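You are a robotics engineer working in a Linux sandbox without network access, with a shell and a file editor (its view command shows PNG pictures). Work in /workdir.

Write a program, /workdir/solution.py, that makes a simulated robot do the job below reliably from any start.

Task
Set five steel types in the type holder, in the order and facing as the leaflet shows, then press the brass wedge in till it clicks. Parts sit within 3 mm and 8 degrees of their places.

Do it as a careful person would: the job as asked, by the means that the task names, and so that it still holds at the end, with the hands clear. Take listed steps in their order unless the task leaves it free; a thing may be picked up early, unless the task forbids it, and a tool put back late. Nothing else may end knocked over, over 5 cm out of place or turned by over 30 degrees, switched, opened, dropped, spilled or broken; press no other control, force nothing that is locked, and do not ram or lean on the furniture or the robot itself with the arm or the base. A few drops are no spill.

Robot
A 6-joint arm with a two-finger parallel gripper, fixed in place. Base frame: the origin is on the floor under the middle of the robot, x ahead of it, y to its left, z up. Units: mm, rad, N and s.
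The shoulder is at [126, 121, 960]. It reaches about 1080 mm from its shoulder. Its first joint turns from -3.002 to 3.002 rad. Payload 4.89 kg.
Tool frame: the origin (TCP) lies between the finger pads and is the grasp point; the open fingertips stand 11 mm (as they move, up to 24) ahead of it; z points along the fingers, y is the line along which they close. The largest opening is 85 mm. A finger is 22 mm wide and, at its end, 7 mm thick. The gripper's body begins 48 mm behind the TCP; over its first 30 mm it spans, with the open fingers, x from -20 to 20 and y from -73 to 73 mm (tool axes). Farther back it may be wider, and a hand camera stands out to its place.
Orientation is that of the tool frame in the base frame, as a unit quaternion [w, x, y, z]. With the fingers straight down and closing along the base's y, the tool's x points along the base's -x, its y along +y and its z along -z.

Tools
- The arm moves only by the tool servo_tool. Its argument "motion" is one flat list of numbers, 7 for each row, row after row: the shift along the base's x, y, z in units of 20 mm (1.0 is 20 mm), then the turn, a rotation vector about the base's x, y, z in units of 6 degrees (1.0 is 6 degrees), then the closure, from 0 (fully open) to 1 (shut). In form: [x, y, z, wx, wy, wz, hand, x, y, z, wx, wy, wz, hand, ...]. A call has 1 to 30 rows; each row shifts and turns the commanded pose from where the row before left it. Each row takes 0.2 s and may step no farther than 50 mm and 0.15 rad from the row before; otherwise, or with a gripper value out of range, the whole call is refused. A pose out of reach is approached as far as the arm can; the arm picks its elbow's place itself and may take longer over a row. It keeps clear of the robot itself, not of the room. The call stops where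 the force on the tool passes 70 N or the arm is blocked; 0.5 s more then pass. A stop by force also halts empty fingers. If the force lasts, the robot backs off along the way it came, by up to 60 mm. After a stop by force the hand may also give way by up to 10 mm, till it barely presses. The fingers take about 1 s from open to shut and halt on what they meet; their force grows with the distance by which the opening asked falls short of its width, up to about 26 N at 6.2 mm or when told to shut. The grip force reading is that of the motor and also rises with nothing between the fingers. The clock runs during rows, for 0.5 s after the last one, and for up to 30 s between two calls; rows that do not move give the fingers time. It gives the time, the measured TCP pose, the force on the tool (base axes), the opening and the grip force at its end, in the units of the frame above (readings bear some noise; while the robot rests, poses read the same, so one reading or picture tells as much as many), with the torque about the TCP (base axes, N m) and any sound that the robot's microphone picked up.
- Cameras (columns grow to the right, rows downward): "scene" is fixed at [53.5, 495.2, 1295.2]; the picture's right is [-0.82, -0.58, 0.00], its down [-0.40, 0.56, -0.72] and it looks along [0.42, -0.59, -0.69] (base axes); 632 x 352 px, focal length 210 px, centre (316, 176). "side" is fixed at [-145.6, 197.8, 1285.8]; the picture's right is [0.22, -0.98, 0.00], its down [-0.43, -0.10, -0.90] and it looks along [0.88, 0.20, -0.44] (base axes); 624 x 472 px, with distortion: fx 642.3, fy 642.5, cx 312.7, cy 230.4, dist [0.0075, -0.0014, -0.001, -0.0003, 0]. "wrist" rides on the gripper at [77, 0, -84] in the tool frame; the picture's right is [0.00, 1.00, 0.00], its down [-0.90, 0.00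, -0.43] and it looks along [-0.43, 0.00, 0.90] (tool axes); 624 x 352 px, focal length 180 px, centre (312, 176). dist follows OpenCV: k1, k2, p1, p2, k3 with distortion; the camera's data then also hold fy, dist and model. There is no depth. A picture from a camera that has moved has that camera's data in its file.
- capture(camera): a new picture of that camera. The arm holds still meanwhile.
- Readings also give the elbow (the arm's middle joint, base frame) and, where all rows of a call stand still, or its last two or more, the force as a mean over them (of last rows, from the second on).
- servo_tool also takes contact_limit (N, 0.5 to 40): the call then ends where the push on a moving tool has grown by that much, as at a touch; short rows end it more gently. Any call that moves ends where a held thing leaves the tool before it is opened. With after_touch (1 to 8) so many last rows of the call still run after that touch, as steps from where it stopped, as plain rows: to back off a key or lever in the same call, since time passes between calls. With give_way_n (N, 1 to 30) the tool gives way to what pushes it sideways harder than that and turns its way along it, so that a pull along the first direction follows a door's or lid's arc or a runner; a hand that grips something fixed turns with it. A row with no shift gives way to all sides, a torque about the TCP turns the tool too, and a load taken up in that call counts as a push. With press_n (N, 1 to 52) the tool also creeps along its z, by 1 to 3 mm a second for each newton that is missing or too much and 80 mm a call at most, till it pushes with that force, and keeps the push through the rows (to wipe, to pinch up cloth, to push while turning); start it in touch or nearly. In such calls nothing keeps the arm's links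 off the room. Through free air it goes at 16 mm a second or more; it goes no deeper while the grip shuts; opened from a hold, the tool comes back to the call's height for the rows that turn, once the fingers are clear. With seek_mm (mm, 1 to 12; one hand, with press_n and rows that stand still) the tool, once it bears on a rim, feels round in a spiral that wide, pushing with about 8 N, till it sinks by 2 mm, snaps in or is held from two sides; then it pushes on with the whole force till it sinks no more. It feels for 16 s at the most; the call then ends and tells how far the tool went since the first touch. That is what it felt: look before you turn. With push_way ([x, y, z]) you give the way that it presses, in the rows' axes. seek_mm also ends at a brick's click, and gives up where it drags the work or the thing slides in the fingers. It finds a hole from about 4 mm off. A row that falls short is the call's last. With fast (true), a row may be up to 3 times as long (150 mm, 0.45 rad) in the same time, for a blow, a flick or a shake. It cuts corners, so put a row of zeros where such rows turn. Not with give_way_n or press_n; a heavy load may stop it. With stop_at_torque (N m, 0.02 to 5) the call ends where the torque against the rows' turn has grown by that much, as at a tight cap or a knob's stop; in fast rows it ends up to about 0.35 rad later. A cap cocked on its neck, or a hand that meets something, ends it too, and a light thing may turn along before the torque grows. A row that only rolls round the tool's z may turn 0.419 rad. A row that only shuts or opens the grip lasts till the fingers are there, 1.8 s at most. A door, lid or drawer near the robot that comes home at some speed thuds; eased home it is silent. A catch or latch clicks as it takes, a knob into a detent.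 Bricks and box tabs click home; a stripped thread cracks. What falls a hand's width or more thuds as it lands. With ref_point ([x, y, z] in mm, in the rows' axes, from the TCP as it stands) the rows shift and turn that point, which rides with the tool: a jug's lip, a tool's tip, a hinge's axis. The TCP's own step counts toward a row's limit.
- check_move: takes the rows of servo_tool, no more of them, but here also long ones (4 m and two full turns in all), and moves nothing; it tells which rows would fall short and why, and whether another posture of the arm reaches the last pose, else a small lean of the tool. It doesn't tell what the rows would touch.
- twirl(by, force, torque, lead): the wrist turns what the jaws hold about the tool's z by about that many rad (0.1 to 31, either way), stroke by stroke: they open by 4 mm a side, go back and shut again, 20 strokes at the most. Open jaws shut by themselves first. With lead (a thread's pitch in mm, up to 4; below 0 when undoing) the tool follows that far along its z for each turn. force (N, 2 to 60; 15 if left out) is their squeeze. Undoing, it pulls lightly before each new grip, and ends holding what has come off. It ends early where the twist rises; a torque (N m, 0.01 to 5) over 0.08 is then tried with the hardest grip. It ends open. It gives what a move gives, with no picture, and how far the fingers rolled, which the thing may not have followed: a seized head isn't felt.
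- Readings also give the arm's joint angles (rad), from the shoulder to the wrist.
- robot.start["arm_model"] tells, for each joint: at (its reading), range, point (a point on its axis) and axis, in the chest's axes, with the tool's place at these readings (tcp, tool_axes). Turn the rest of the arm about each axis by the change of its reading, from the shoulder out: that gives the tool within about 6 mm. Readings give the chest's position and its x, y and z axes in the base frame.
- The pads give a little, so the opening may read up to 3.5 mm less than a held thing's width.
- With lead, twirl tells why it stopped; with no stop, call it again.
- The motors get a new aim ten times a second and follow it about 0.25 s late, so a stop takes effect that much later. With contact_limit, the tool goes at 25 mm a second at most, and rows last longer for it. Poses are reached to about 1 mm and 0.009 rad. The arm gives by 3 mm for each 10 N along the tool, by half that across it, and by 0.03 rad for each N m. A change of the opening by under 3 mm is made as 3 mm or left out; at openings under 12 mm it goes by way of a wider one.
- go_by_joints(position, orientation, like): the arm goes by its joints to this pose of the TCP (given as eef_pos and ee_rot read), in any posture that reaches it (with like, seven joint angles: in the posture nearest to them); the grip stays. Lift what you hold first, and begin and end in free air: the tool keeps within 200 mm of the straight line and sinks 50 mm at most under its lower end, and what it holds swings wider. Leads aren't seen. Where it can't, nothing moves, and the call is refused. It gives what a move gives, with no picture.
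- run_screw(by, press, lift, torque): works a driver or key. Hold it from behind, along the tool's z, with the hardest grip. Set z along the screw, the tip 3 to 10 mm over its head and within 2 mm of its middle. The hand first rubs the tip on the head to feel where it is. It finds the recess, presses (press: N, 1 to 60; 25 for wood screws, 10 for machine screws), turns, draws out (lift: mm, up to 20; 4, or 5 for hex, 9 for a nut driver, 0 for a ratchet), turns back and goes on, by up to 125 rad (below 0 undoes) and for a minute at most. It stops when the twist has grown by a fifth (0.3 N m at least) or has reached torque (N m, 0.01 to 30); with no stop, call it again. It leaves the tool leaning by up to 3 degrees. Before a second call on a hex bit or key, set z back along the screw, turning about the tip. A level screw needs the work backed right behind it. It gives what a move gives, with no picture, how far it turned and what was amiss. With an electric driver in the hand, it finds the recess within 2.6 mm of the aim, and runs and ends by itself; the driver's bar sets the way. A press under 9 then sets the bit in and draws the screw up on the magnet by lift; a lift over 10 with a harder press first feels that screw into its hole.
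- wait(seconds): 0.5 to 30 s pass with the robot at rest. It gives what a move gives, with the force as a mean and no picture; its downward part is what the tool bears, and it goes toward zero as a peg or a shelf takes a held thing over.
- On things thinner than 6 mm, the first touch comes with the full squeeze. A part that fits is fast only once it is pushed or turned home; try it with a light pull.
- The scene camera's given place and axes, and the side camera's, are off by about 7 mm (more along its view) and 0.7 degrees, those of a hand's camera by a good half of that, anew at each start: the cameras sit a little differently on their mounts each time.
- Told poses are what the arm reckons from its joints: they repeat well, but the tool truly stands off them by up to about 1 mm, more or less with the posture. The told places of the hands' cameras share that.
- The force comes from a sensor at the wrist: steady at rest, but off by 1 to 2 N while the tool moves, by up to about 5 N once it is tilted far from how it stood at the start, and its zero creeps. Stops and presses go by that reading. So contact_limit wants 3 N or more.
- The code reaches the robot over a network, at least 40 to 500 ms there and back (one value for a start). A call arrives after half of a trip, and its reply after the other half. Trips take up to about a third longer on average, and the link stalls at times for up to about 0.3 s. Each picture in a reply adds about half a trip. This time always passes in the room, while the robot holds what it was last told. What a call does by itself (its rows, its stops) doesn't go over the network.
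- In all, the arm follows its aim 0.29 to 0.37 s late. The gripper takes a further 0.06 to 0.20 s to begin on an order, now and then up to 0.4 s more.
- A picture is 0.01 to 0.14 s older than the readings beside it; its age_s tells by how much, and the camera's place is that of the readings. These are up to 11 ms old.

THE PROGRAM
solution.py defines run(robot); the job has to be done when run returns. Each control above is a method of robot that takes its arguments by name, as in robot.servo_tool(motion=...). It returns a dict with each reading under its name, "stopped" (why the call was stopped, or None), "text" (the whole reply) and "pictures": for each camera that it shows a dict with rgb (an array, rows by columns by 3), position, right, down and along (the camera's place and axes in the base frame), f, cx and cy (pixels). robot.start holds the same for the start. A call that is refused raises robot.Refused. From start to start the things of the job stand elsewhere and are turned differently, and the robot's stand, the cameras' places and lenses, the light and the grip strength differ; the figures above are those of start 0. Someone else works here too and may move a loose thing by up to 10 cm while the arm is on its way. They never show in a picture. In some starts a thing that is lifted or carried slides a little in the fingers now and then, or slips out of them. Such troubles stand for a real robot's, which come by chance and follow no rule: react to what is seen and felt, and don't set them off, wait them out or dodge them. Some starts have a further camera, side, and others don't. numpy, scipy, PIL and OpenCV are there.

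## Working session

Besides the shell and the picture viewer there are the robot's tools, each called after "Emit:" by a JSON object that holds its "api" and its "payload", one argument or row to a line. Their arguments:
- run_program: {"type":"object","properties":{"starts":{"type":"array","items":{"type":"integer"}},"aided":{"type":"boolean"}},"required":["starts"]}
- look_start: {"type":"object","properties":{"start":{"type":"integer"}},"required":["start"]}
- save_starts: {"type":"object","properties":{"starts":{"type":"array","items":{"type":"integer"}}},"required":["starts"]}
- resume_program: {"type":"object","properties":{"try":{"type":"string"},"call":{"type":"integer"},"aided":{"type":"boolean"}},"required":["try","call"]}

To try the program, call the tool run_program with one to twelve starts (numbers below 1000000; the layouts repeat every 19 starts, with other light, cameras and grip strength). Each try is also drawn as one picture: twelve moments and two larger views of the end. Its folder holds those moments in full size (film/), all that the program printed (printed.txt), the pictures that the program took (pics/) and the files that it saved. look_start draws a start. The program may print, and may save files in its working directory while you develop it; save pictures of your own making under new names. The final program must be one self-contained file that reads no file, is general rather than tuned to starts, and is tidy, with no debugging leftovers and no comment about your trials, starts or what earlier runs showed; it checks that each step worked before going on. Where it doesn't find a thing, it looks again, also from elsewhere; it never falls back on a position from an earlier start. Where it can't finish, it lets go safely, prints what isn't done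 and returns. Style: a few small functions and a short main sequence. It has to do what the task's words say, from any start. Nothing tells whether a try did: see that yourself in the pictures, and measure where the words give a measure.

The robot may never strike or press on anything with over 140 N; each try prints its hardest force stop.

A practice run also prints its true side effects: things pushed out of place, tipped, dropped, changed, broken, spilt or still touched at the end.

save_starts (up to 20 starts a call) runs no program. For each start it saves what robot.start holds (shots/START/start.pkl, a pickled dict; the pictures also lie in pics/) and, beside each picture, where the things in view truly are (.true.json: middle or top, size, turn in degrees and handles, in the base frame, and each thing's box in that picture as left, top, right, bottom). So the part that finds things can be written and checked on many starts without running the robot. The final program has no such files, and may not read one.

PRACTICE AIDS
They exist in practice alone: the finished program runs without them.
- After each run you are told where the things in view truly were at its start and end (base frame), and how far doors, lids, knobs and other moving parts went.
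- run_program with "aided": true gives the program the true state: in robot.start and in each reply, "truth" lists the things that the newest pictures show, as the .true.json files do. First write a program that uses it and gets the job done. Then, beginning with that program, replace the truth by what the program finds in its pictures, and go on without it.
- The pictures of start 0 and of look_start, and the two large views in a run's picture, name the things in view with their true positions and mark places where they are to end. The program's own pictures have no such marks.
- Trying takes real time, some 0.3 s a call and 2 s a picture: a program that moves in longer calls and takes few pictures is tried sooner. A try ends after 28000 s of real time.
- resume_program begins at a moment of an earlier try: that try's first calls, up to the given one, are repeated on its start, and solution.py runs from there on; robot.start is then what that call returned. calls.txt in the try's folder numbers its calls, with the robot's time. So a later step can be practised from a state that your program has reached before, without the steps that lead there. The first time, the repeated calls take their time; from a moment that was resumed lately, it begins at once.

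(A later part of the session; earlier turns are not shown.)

View /workdir/v/side_0.png

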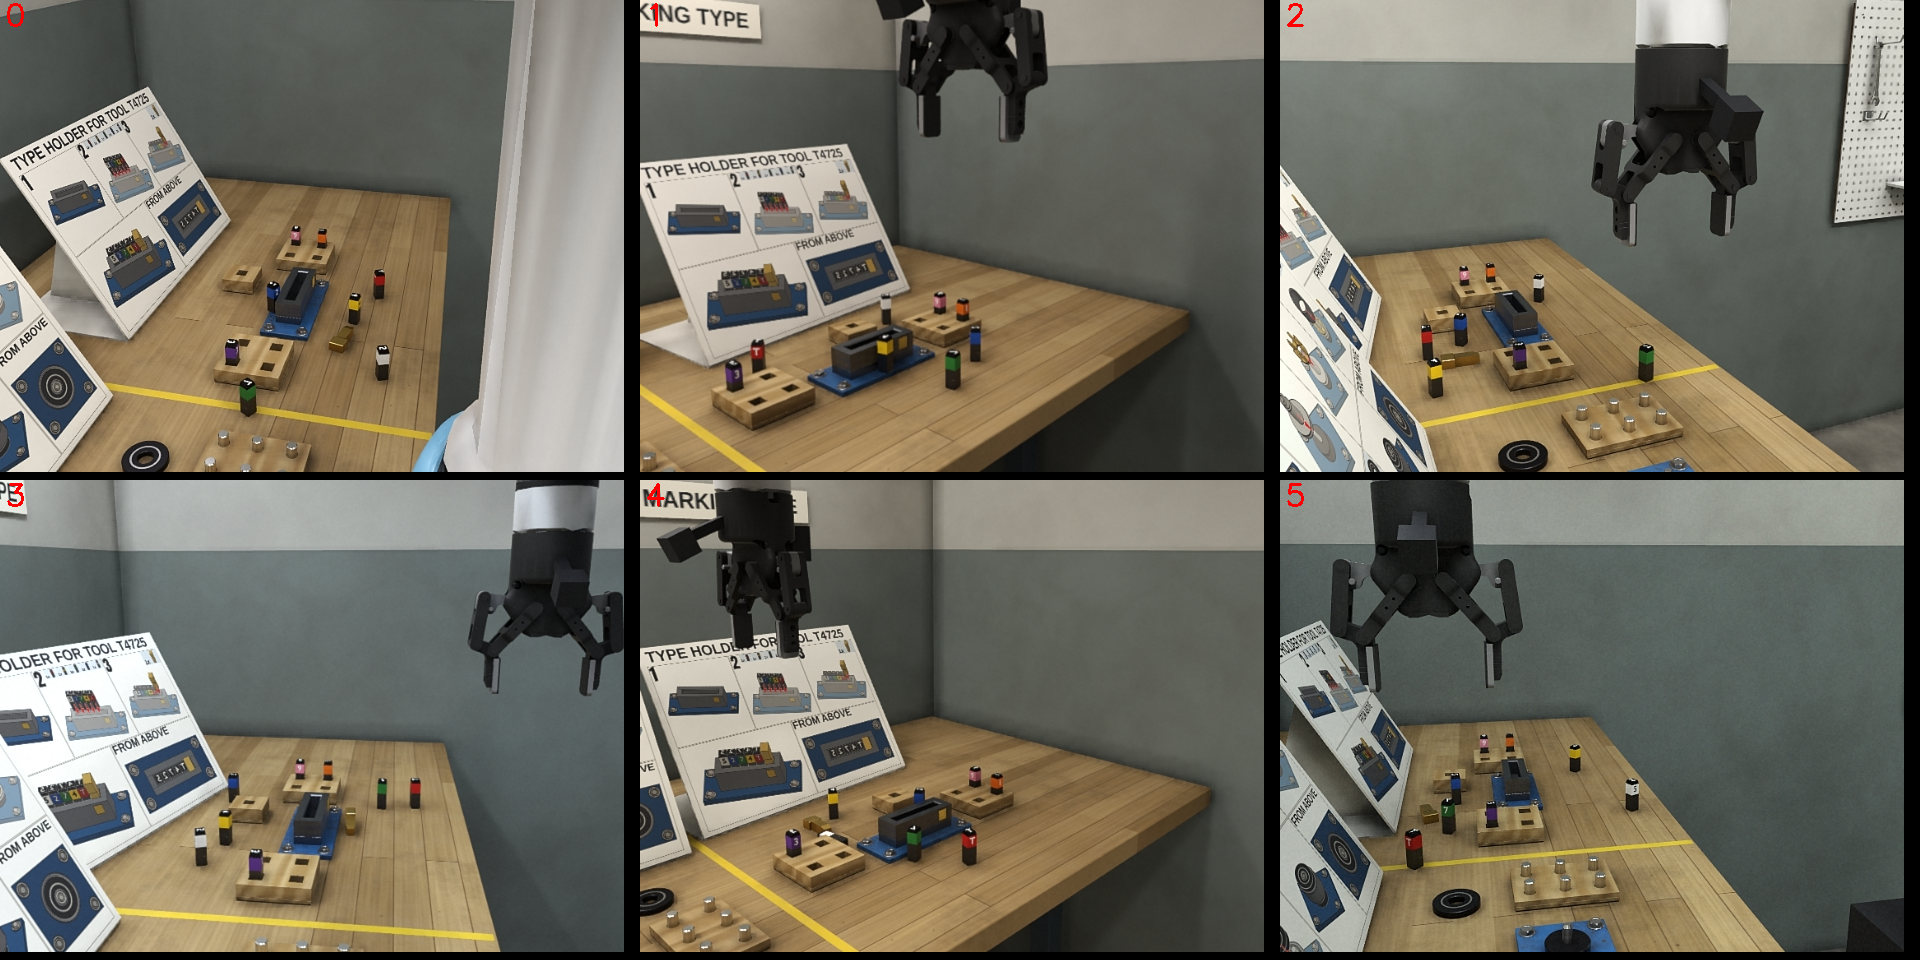

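View /workdir/v/side_6.png

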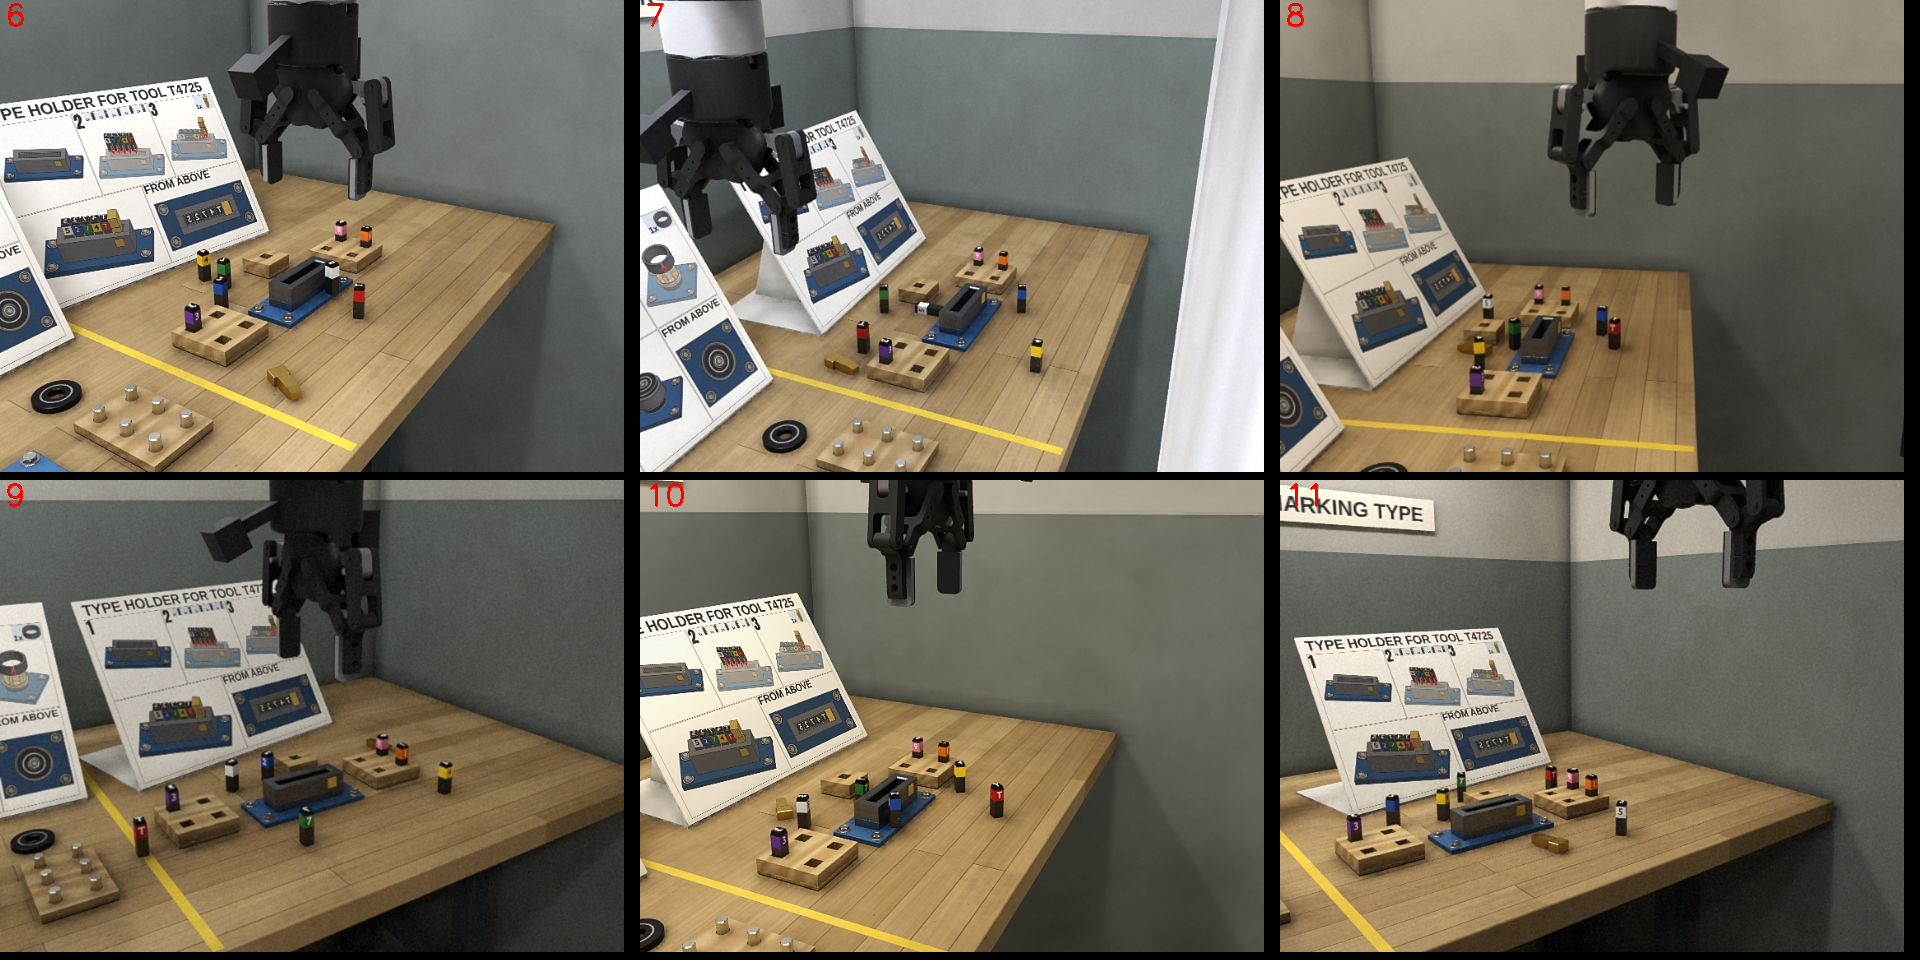

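View /workdir/v/scene_0.png

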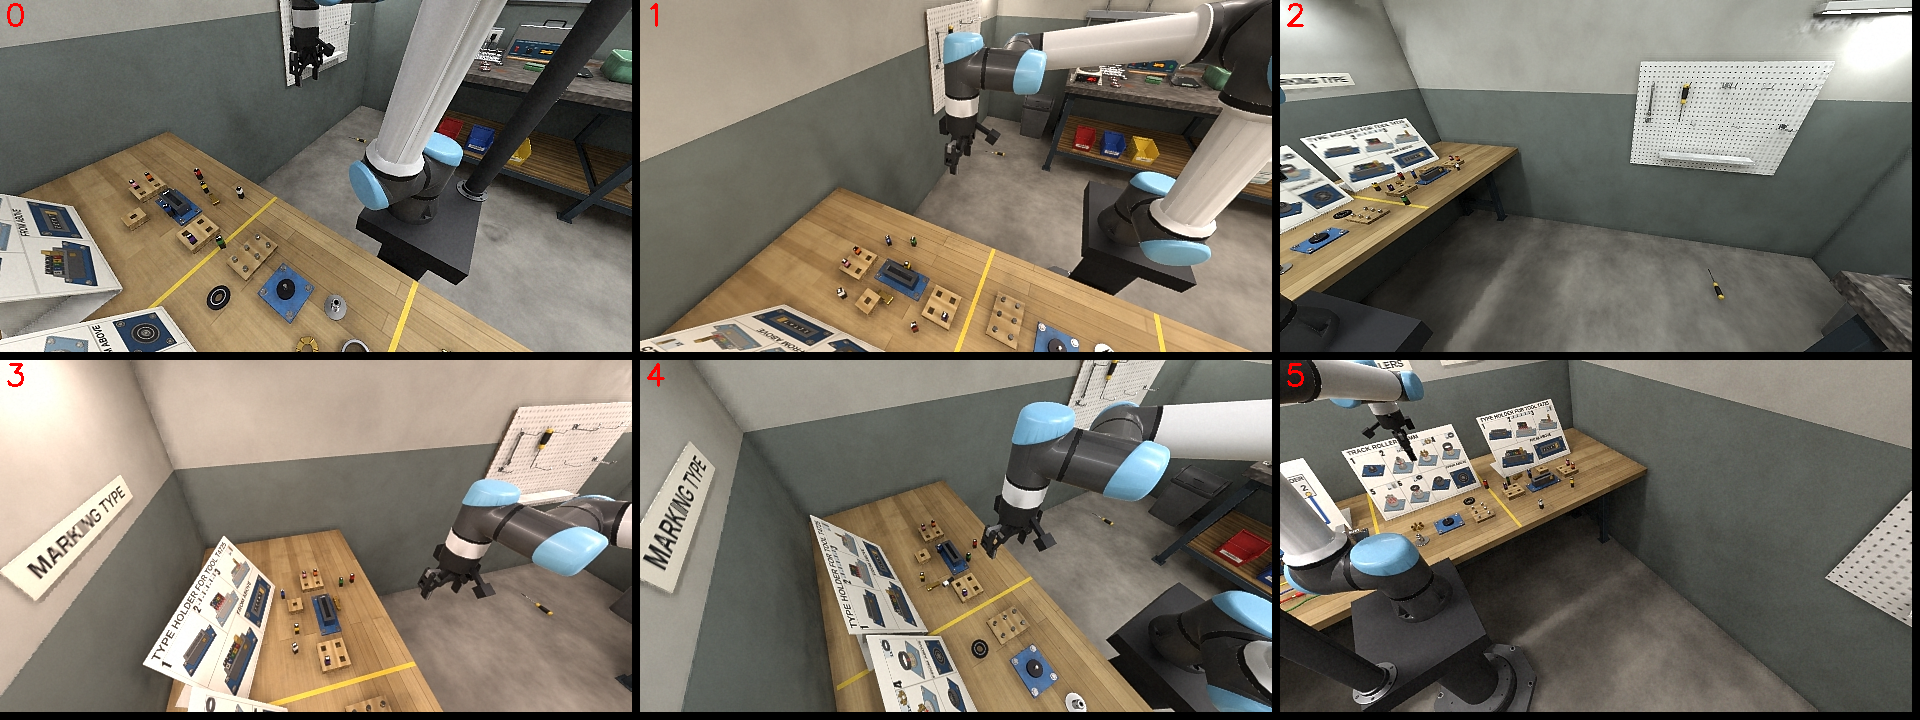

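View /workdir/v/wrist_6.png

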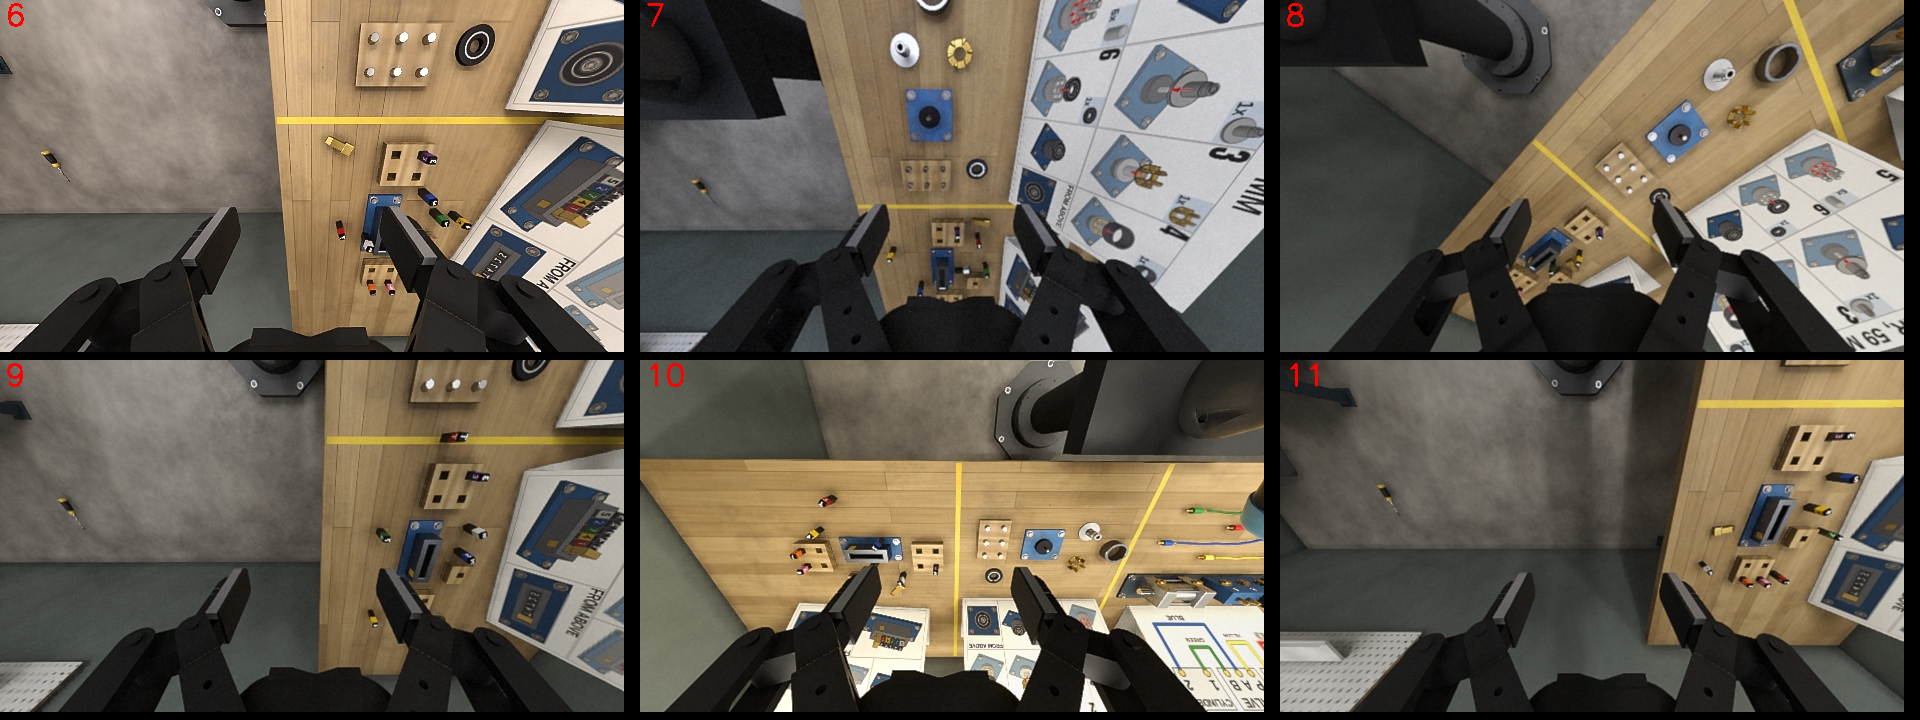

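```bash
cd /workdir; cat > /tmp/c.py <<'E'
import cv2,numpy as np
im=cv2.imread('shots/6/pics/000_side.png')[60:420,0:420]
cv2.imwrite('v/z.png',cv2.resize(im,None,fx=3.5,fy=3.5,interpolation=cv2.INTER_CUBIC))
E
python3 /tmp/c.py
```

```text
(no output)
```

View /workdir/v/z.png

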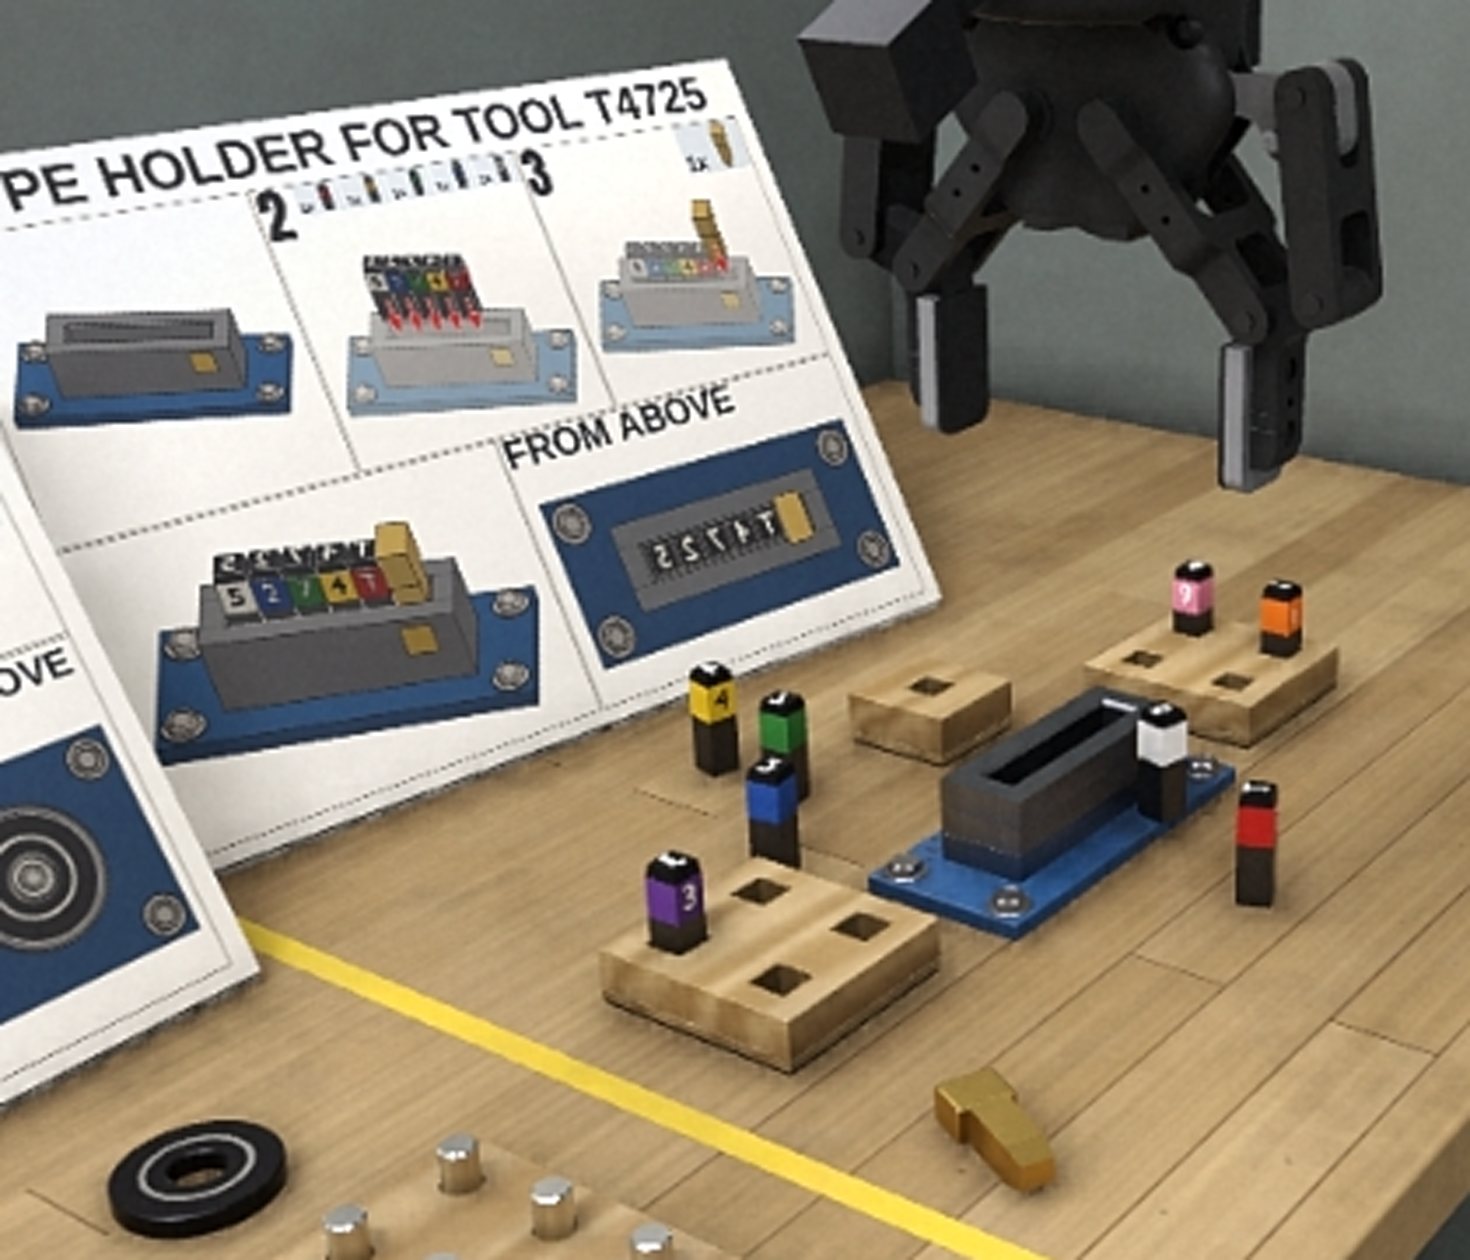

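```bash
mkdir -p /workdir/dev; cd /workdir/dev; cat > xlib.py <<'E'
import numpy as np, pickle, time
from scipy.spatial.transform import Rotation as Rot
CAM=np.array([77.,0,-84])
def R_of(q): return Rot.from_quat([q[1],q[2],q[3],q[0]]).as_matrix()
def Rz(a): return Rot.from_rotvec([0,0,np.radians(a)]).as_matrix()
def Ry(a): return Rot.from_rotvec([0,np.radians(a),0]).as_matrix()
def Rx(a): return Rot.from_rotvec([np.radians(a),0,0]).as_matrix()
DOWN=np.diag([-1.,1,-1])
def tool(yaw,pitch=0,roll=0):
    """pitch>0: camera down (tool points forward along yaw)"""
    return Rz(yaw)@Ry(-pitch)@Rx(roll)@DOWN
class X:
    def __init__(s,robot):
        s.r=robot; s.last=robot.start; s.g=0.; s.shots=[]
    def pose(s): return np.array(s.last['eef_pos']),R_of(s.last['ee_rot'])
    def move(s,p,R=None,g=None,step=30,hold=2,show=False,**kw):
        p0,R0=s.pose()
        if R is None: R=R0
        if g is not None: s.g=g
        d=np.array(p,float)-p0; w=Rot.from_matrix(R@R0.T).as_rotvec()
        n=int(max(1,np.ceil(np.linalg.norm(d)/step),np.ceil(np.linalg.norm(w)/0.13)))
        rows=[[*(d/n/20),*(np.degrees(w)/n/6),s.g]]*n+[[0,0,0,0,0,0,s.g]]*hold
        for i in range(0,len(rows),30):
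            s.last=s.r.servo_tool(motion=[float(v) for r in rows[i:i+30] for v in r],**kw)
            if s.last['stopped']: break
        p1,R1=s.pose()
        print('move',np.round(p,1),'err',np.round(p1-p,2),np.round(np.degrees(Rot.from_matrix(R1@R.T).as_rotvec()),2),'F',s.last['contact_force'],'w',s.last['grip_width'],s.last['gripper_force'],'t',s.last['time'],s.last['stopped'],list(s.last.get('pictures',{})))
        if show: print(s.last['text'])
        return s.last
    def snap(s,cam='wrist',tag=''):
        r=s.r.capture(camera=cam)
        d=dict(r['pictures'][cam]); d['tag']=tag
        for k in ['eef_pos','ee_rot','grip_width','joint angles']: d[k]=r.get(k,s.last.get(k))
        d['truth']=r.get('truth')
        s.shots.append(d); return r
    def save(s): pickle.dump(s.shots,open('shots.pkl','wb'))
E
cat > x1.py <<'E'
def run(robot):
    x=X(robot)
    import os; print(os.getcwd(), os.path.exists('/workdir/dev/xlib.py'), [m for m in dir(robot) if not m.startswith('_')])
    H=np.array([665,450,760.])
    x.move([665,400,950],tool(0),show=True)
    r=x.snap(); print(r.keys()); print(r['text']); print(r.get('truth'))
    for yaw in [0,45,90,135]:
        x.move([665,440,900],tool(yaw)); x.snap()
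    for yaw in [90,45,0,-45,-90]:
        x.move([665,450,840],tool(yaw)); x.snap()
    x.move([665,450,900],tool(0))
    # wedge
    for yaw in [0,-60,0,60,100]:
        x.move([695,510,830],tool(yaw)); x.snap()
    # leaflet
    x.move([620,520,900],tool(90,20)); x.snap()
    x.move([720,520,900],tool(90,20)); x.snap()
    x.move([665,450,900],tool(90,0))
    # green type
    for yaw in [90,45,0,-45,-90]:
        x.move([709,336,820],tool(yaw)); x.snap()
    for g in [0.25,0.5,0.75,0.85,1.0]:
        x.move([709,336,860],tool(-90),g=g,hold=5); x.snap()
    print(robot.check_move(motion=[20,0,0,0,0,0,0]))
    x.save()
E
cat xlib.py x1.py > ../solution.py
```

```text
(no output)
```

Emit:
{"api": "run_program", "payload": {
  "starts": [1],
  "aided": true
}}

```text
start 1: the program ran to its end; ended at 77 s after 57 calls; force stops 0; side effects: none; picture: runs/003_start1/film.png
truly, at the start (base frame, mm): white steel type middle [808.0, 568.0, 764.0], turned 57.0 degrees; blue steel type middle [791.0, 369.0, 764.0], turned -136.0 degrees; green steel type middle [709.0, 336.0, 764.0], turned -170.0 degrees; yellow steel type middle [674.0, 422.0, 772.0], turned 104.0 degrees; red steel type middle [567.0, 549.0, 764.0], turned -46.0 degrees; brass wedge middle [695.0, 519.0, 747.0], turned -9.0 degrees; bearing roller middle [371.0, 383.0, 756.0], turned 0.0 degrees; type block middle [525.0, 473.0, 751.0], turned 0.0 degrees; purple steel type middle [503.0, 497.0, 770.0], turned 0.0 degrees; bearing roller middle [371.0, 423.0, 756.0], turned 0.0 degrees
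truly, at the end (base frame, mm): white steel type middle [808.0, 568.0, 764.0], turned 57.0 degrees; blue steel type middle [791.0, 369.0, 764.0], turned -136.0 degrees; green steel type middle [709.0, 336.0, 764.0], turned -170.0 degrees; yellow steel type middle [674.0, 422.0, 772.0], turned 104.0 degrees; red steel type middle [567.0, 549.0, 764.0], turned -46.0 degrees; brass wedge middle [695.0, 519.0, 747.0], turned -9.0 degrees; orange steel type middle [857.0, 449.0, 770.0], turned 0.0 degrees; type block middle [835.0, 473.0, 751.0], turned 0.0 degrees; pink steel type middle [857.0, 497.0, 770.0], turned -90.0 degrees; wedge block middle [726.0, 551.0, 752.0], turned -4.0 degrees; type block middle [525.0, 473.0, 751.0], turned 0.0 degrees; purple steel type middle [503.0, 497.0, 770.0], turned 0.0 degrees; bearing roller middle [371.0, 383.0, 756.0], turned 0.0 degrees; bearing roller middle [371.0, 423.0, 756.0], turned 0.0 degrees; bearing roller middle [371.0, 463.0, 756.0], turned 0.0 degrees; roller block middle [350.0, 423.0, 746.0], turned 0.0 degrees
 last pose from here)', 'would fall short': 'row 1 (row 1: joint 3 at its end (1 is at the shoulder); short by 198.0 mm and 0.0 rad; no clear posture reaches the last pose from here)', 'truth': [{'name': 'white steel type', 'centre': [808.0, 568.0, 764.0], 'size': [14.0, 14.0, 48.0], 'yaw': 57.0, 'tilt': 0, 'foot_top_z': [740.0, 788.0]}, {'name': 'blue steel type', 'centre': [791.0, 369.0, 764.0], 'size': [14.0, 14.0, 48.0], 'yaw': -136.0, 'tilt': 0, 'foot_top_z': [740.0, 788.0]}, {'name': 'green steel type', 'centre': [709.0, 336.0, 764.0], 'size': [14.0, 14.0, 48.0], 'yaw': -170.0, 'tilt': 0, 'foot_top_z': [740.0, 788.0]}, {'name': 'yellow steel type', 'centre': [674.0, 422.0, 772.0], 'size': [14.0, 14.0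, 48.0], 'yaw': 104.0, 'tilt': 0, 'foot_top_z': [748.0, 796.0]}, {'name': 'red steel type', 'centre': [567.0, 549.0, 764.0], 'size': [14.0, 14.0, 48.0], 'yaw': -46.0, 'tilt': 0, 'foot_top_z': [740.0, 788.0]}, {'name': 'brass wedge', 'centre': [695.0, 519.0, 747.0], 'size': [14.0, 22.0, 52.0], 'yaw': -9.0, 'tilt': 90, 'foot_top_z': [740.0, 754.0]}, {'name': 'orange steel type', 'centre': [857.0, 449.0, 770.0], 'size': [14.0, 14.0, 48.0], 'yaw': 0.0, 'tilt': 0, 'foot_top_z': [746.0, 794.0]}, {'name': 'type block', 'centre': [835.0, 473.0, 751.0], 'size': [84.0, 88.0, 22.0], 'yaw': 0.0, 'tilt': 0, 'foot_top_z': [740.0, 762.0]}, {'name': 'pink steel type', 'centre': [857.0, 497.0, 770.0], 'size': [14.0, 14.0, 48.0], 'yaw': -90.0, 'tilt': 0, 'foot_top_z': [746.0, 794.0]}, {'name': 'wedge block', 'centre': [726.0, 551.0, 752.0], 'size': [52.0, 52.0, 24.0], 'yaw': -4.0, 'tilt': 0, 'foot_top_z': [740.0, 764.0]}, {'name': 'type block', 'centre': [525.0, 473.0, 751.0], 'size': [84.0, 88.0, 22.0], 'yaw': 0.0, 'tilt': 0, 'foot_top_z': [740.0, 762.0]}, {'name': 'purple steel type', 'centre': [503.0, 497.0, 770.0], 'size': [14.0, 14.0, 48.0], 'yaw': 0.0, 'tilt': 0, 'foot_top_z': [746.0, 794.0]}, {'name': 'bearing roller', 'centre': [371.0, 383.0, 756.0], 'size': [12.0, 12.0, 20.0], 'yaw': 0.0, 'tilt': 0, 'foot_top_z': [746.0, 766.0]}, {'name': 'bearing roller', 'centre': [371.0, 423.0, 756.0], 'size': [12.0, 12.0, 20.0], 'yaw': 0.0, 'tilt': 0, 'foot_top_z': [746.0, 766.0]}, {'name': 'bearing roller', 'centre': [371.0, 463.0, 756.0], 'size': [12.0, 12.0, 20.0], 'yaw': 0.0, 'tilt': 0, 'foot_top_z': [746.0, 766.0]}, {'name': 'roller block', 'centre': [350.0, 423.0, 746.0], 'size': [80.0, 116.0, 12.0], 'yaw': 0.0, 'tilt': 0, 'foot_top_z': [740.0, 752.0]}], 'pictures': {}}
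```

```bash
cd /workdir/runs/003_start1; ls . pics film | head -70; grep -v "^\[{" printed.txt | cut -c1-330 | head -80; head -5 calls.txt | cut -c1-200
```

```text
.:
calls.txt
film
film.png
pics
printed.txt
shots.pkl
solution.py

film:
00_0s.png
01_5s.png
02_16s.png
03_22s.png
04_27s.png
05_33s.png
06_46s.png
07_52s.png
08_57s.png
09_63s.png
10_74s.png
11_77s.png

pics:
000_scene.json
000_scene.png
000_side.json
000_side.png
000_wrist.json
000_wrist.png
002_wrist.json
002_wrist.png
004_wrist.json
004_wrist.png
007_wrist.json
007_wrist.png
010_wrist.json
010_wrist.png
012_wrist.json
012_wrist.png
015_wrist.json
015_wrist.png
017_wrist.json
017_wrist.png
020_wrist.json
020_wrist.png
022_wrist.json
022_wrist.png
025_wrist.json
025_wrist.png
029_wrist.json
029_wrist.png
031_wrist.json
031_wrist.png
034_wrist.json
034_wrist.png
036_wrist.json
036_wrist.png
039_wrist.json
039_wrist.png
041_wrist.json
041_wrist.png
043_wrist.json
043_wrist.png
047_wrist.json
047_wrist.png
050_wrist.json
050_wrist.png
052_wrist.json
052_wrist.png
/workdir/runs/003_start1 True ['Refused', 'start']
move [665 400 950] err [-0.2  0.4 -0.7] [0. 0. 0.] F [0.1, -1.5, 0.0] w 85.3 0.1 t 3.0 None []
time: 3.0
eef_pos: [664.8, 400.4, 949.3]
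ee_rot: [0.0, 0.0, 1.0, 0.0]
contact_force: [0.1, -1.5, 0.0]
mean force: [0.6, -0.58, -0.07]
wrist_torque: [0.21, 0.02, -0.01]
grip_width: 85.3
gripper_force: 0.1
joint angles: [0.4, 0.599, 0.0, 1.281, 1.88, 1.571, 0.4]
elbow: [277.8, 100.0, 1311.1]
joints allow a turn about the tool's z of: [2.618, -3.316]
chest position: [-0.1, -0.1, 960.1]
chest axes: [[1.0, 0.0, 0.0], [0.0, 1.0, 0.0], [0.0, 0.0, 1.0]]
dict_keys(['stopped', 'text', 'taken', 'truth', 'pictures'])
taken
move [665 440 900] err [0.9 0.7 0.3] [0. 0. 0.] F [0.7, -0.2, -0.2] w 85.3 0.0 t 5.0 None []
move [665 440 900] err [-0.3 -0.4  0.6] [0.11 0.04 0.03] F [1.3, -0.4, -0.4] w 85.3 0.0 t 7.8 None []
move [665 440 900] err [-0.4 -0.2 -0.2] [ 0.08  0.08 -0.16] F [0.6, -0.2, -0.8] w 85.3 0.0 t 10.6 None []
move [665 440 900] err [ 0.2  0.3 -0.3] [ 0.04  0.11 -0.03] F [0.6, -0.6, -0.2] w 85.3 0.0 t 13.4 None []
move [665 450 840] err [0.7 0.1 0.5] [-0.24 -0.08  0.  ] F [0.9, -0.5, 0.2] w 85.3 0.1 t 16.2 None []
move [665 450 840] err [-0.2  0.4 -0.2] [-0.27 -0.24  0.28] F [0.6, -0.3, -0.1] w 85.3 0.1 t 19.0 None []
move [665 450 840] err [ 0.2 -0.3 -0.3] [ 0.34  0.   -0.11] F [0.7, -0.6, 0.1] w 85.3 0.2 t 21.8 None []
move [665 450 840] err [ 0.3 -0.3 -0.4] [0.09 0.21 0.08] F [1.3, 0.0, -0.3] w 85.3 0.1 t 24.6 None []
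move [665 450 840] err [ 0.4 -0.4  0.3] [-0.08  0.24  0.08] F [1.2, -0.3, -0.3] w 85.3 0.1 t 27.4 None []
move [665 450 900] err [ 0.  -0.8  0. ] [ 0.11 -0.34  0.  ] F [0.6, -0.6, -0.8] w 85.3 0.1 t 31.4 None []
move [695 510 830] err [-0.2  0.4 -0.1] [0.   0.34 0.  ] F [1.4, -1.1, -0.1] w 85.3 0.0 t 33.4 None []
move [695 510 830] err [-0.2  0.3  0.1] [ 0.02  0.26 -0.1 ] F [0.8, -0.6, -0.5] w 85.3 0.1 t 36.6 None []
move [695 510 830] err [-0.5  0.3  0. ] [ 0.34 -0.34 -0.23] F [0.8, -0.1, -0.2] w 85.3 0.0 t 39.8 None []
move [695 510 830] err [1.  0.5 0. ] [ 0.16 -0.04 -0.1 ] F [0.2, -0.6, -0.6] w 85.3 0.0 t 43.0 None []
move [695 510 830] err [-0.7 -0.1 -0.3] [-0.07 -0.09  0.3 ] F [0.5, -0.3, 0.1] w 85.3 0.1 t 45.6 None []
move [620 520 900] err [ 0.1 -0.4  0.3] [-0.21  0.09 -0.07] F [1.0, 1.1, 0.3] w 85.3 0.1 t 47.8 None []
move [720 520 900] err [-0.4  0.1 -0.1] [-0.13 -0.17  0.05] F [0.2, 0.6, 0.2] w 85.3 0.0 t 50.0 None []
move [665 450 900] err [ 0.6 -0.6  0.6] [ 0.32 -0.   -0.08] F [1.9, 0.0, -0.4] w 85.3 0.1 t 52.0 None []
move [709 336 820] err [-0.1  0.1 -0.3] [-0.08  0.08 -0.16] F [0.9, 0.1, -0.2] w 85.3 0.1 t 54.3 None []
move [709 336 820] err [-0.1  0.3 -0.1] [-0.11 -0.04  0.18] F [0.6, -0.9, 0.0] w 85.3 0.1 t 57.1 None []
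move [709 336 820] err [-0.2  0.3  0.1] [ 0.11 -0.34  0.  ] F [1.0, 0.0, 0.0] w 85.3 0.0 t 59.9 None []
move [709 336 820] err [-0.1  0.2  0.1] [0.3  0.12 0.23] F [0.9, -0.2, -0.3] w 85.3 0.1 t 62.7 None []
move [709 336 820] err [0.1 0.4 0.1] [-0.16  0.16 -0.  ] F [1.0, -0.3, -0.5] w 85.3 0.0 t 65.5 None []
move [709 336 860] err [-0.1  0.4 -0.8] [-0.16  0.16 -0.  ] F [1.4, -0.1, -0.5] w 64.4 0.1 t 67.9 None []
move [709 336 860] err [ 0.3 -0.6  0.1] [ 0.   -0.16 -0.  ] F [1.4, -0.5, -0.3] w 42.4 0.0 t 70.1 None []
move [709 336 860] err [-0.1  0.4  0. ] [ 0.   -0.16 -0.  ] F [1.3, -0.6, 0.0] w 21.1 0.0 t 72.3 None []
move [709 336 860] err [-0.1  0.4  0. ] [ 0.49  0.   -0.  ] F [1.2, -0.6, 0.1] w 12.5 0.0 t 74.5 None []
move [709 336 860] err [-0.1 -0.7  0.1] [-0.16  0.16 -0.  ] F [0.7, -0.2, 0.0] w 0.0 26.3 t 76.7 None []
{'stopped': None, 'text': 'would fall short: row 1 (row 1: joint 3 at its end (1 is at the shoulder); short by 198.0 mm and 0.0 rad; no clear posture reaches the last pose from here)', 'would fall short': 'row 1 (row 1: joint 3 at its end (1 is at the shoulder); short by 198.0 mm and 0.0 rad; no clear posture reaches the last po
1 3.0 s servo_tool
2 3.1 s capture
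3 5.0 s servo_tool
4 5.1 s capture
5 7.8 s servo_tool
```

```bash
cd /workdir; cat > dev/mont.py <<'E'
import cv2,numpy as np,pickle,sys
def load(run): 
    import glob
    return pickle.load(open(glob.glob(f'/workdir/runs/{run}*/shots.pkl')[0],'rb'))
def mont(ims,cols,out='/workdir/v/z.png',scale=1,crop=None,labels=None,interp=cv2.INTER_CUBIC):
    o=[]
    for i,im in enumerate(ims):
        if crop: im=im[crop[1]:crop[3],crop[0]:crop[2]]
        im=np.ascontiguousarray(im[...,::-1]) if im.ndim==3 else cv2.cvtColor(im,cv2.COLOR_GRAY2BGR)
        if scale!=1: im=cv2.resize(im,None,fx=scale,fy=scale,interpolation=interp)
        cv2.putText(im,str(labels[i] if labels else i),(3,14),0,.5,(255,0,255),1)
        o.append(im)
    h=max(i.shape[0] for i in o); w=max(i.shape[1] for i in o)
    o=[np.pad(i,((0,h-i.shape[0]),(0,w-i.shape[1]),(0,0))) for i in o]
    while len(o)%cols: o.append(o[0]*0)
    cv2.imwrite(out,np.vstack([np.hstack(o[i:i+cols]) for i in range(0,len(o),cols)]))
E
cd dev; python3 -c "
from mont import *
S=load('003')
mont([S[i]['rgb'] for i in [1,3,5,7,9,12]],2,scale=1.5,labels=[1,3,5,7,9,12])
mont([S[i]['rgb'] for i in [15,16]],1,out='../v/z2.png',scale=3,crop=(80,0,560,220))
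"
```

```text
(no output)
```

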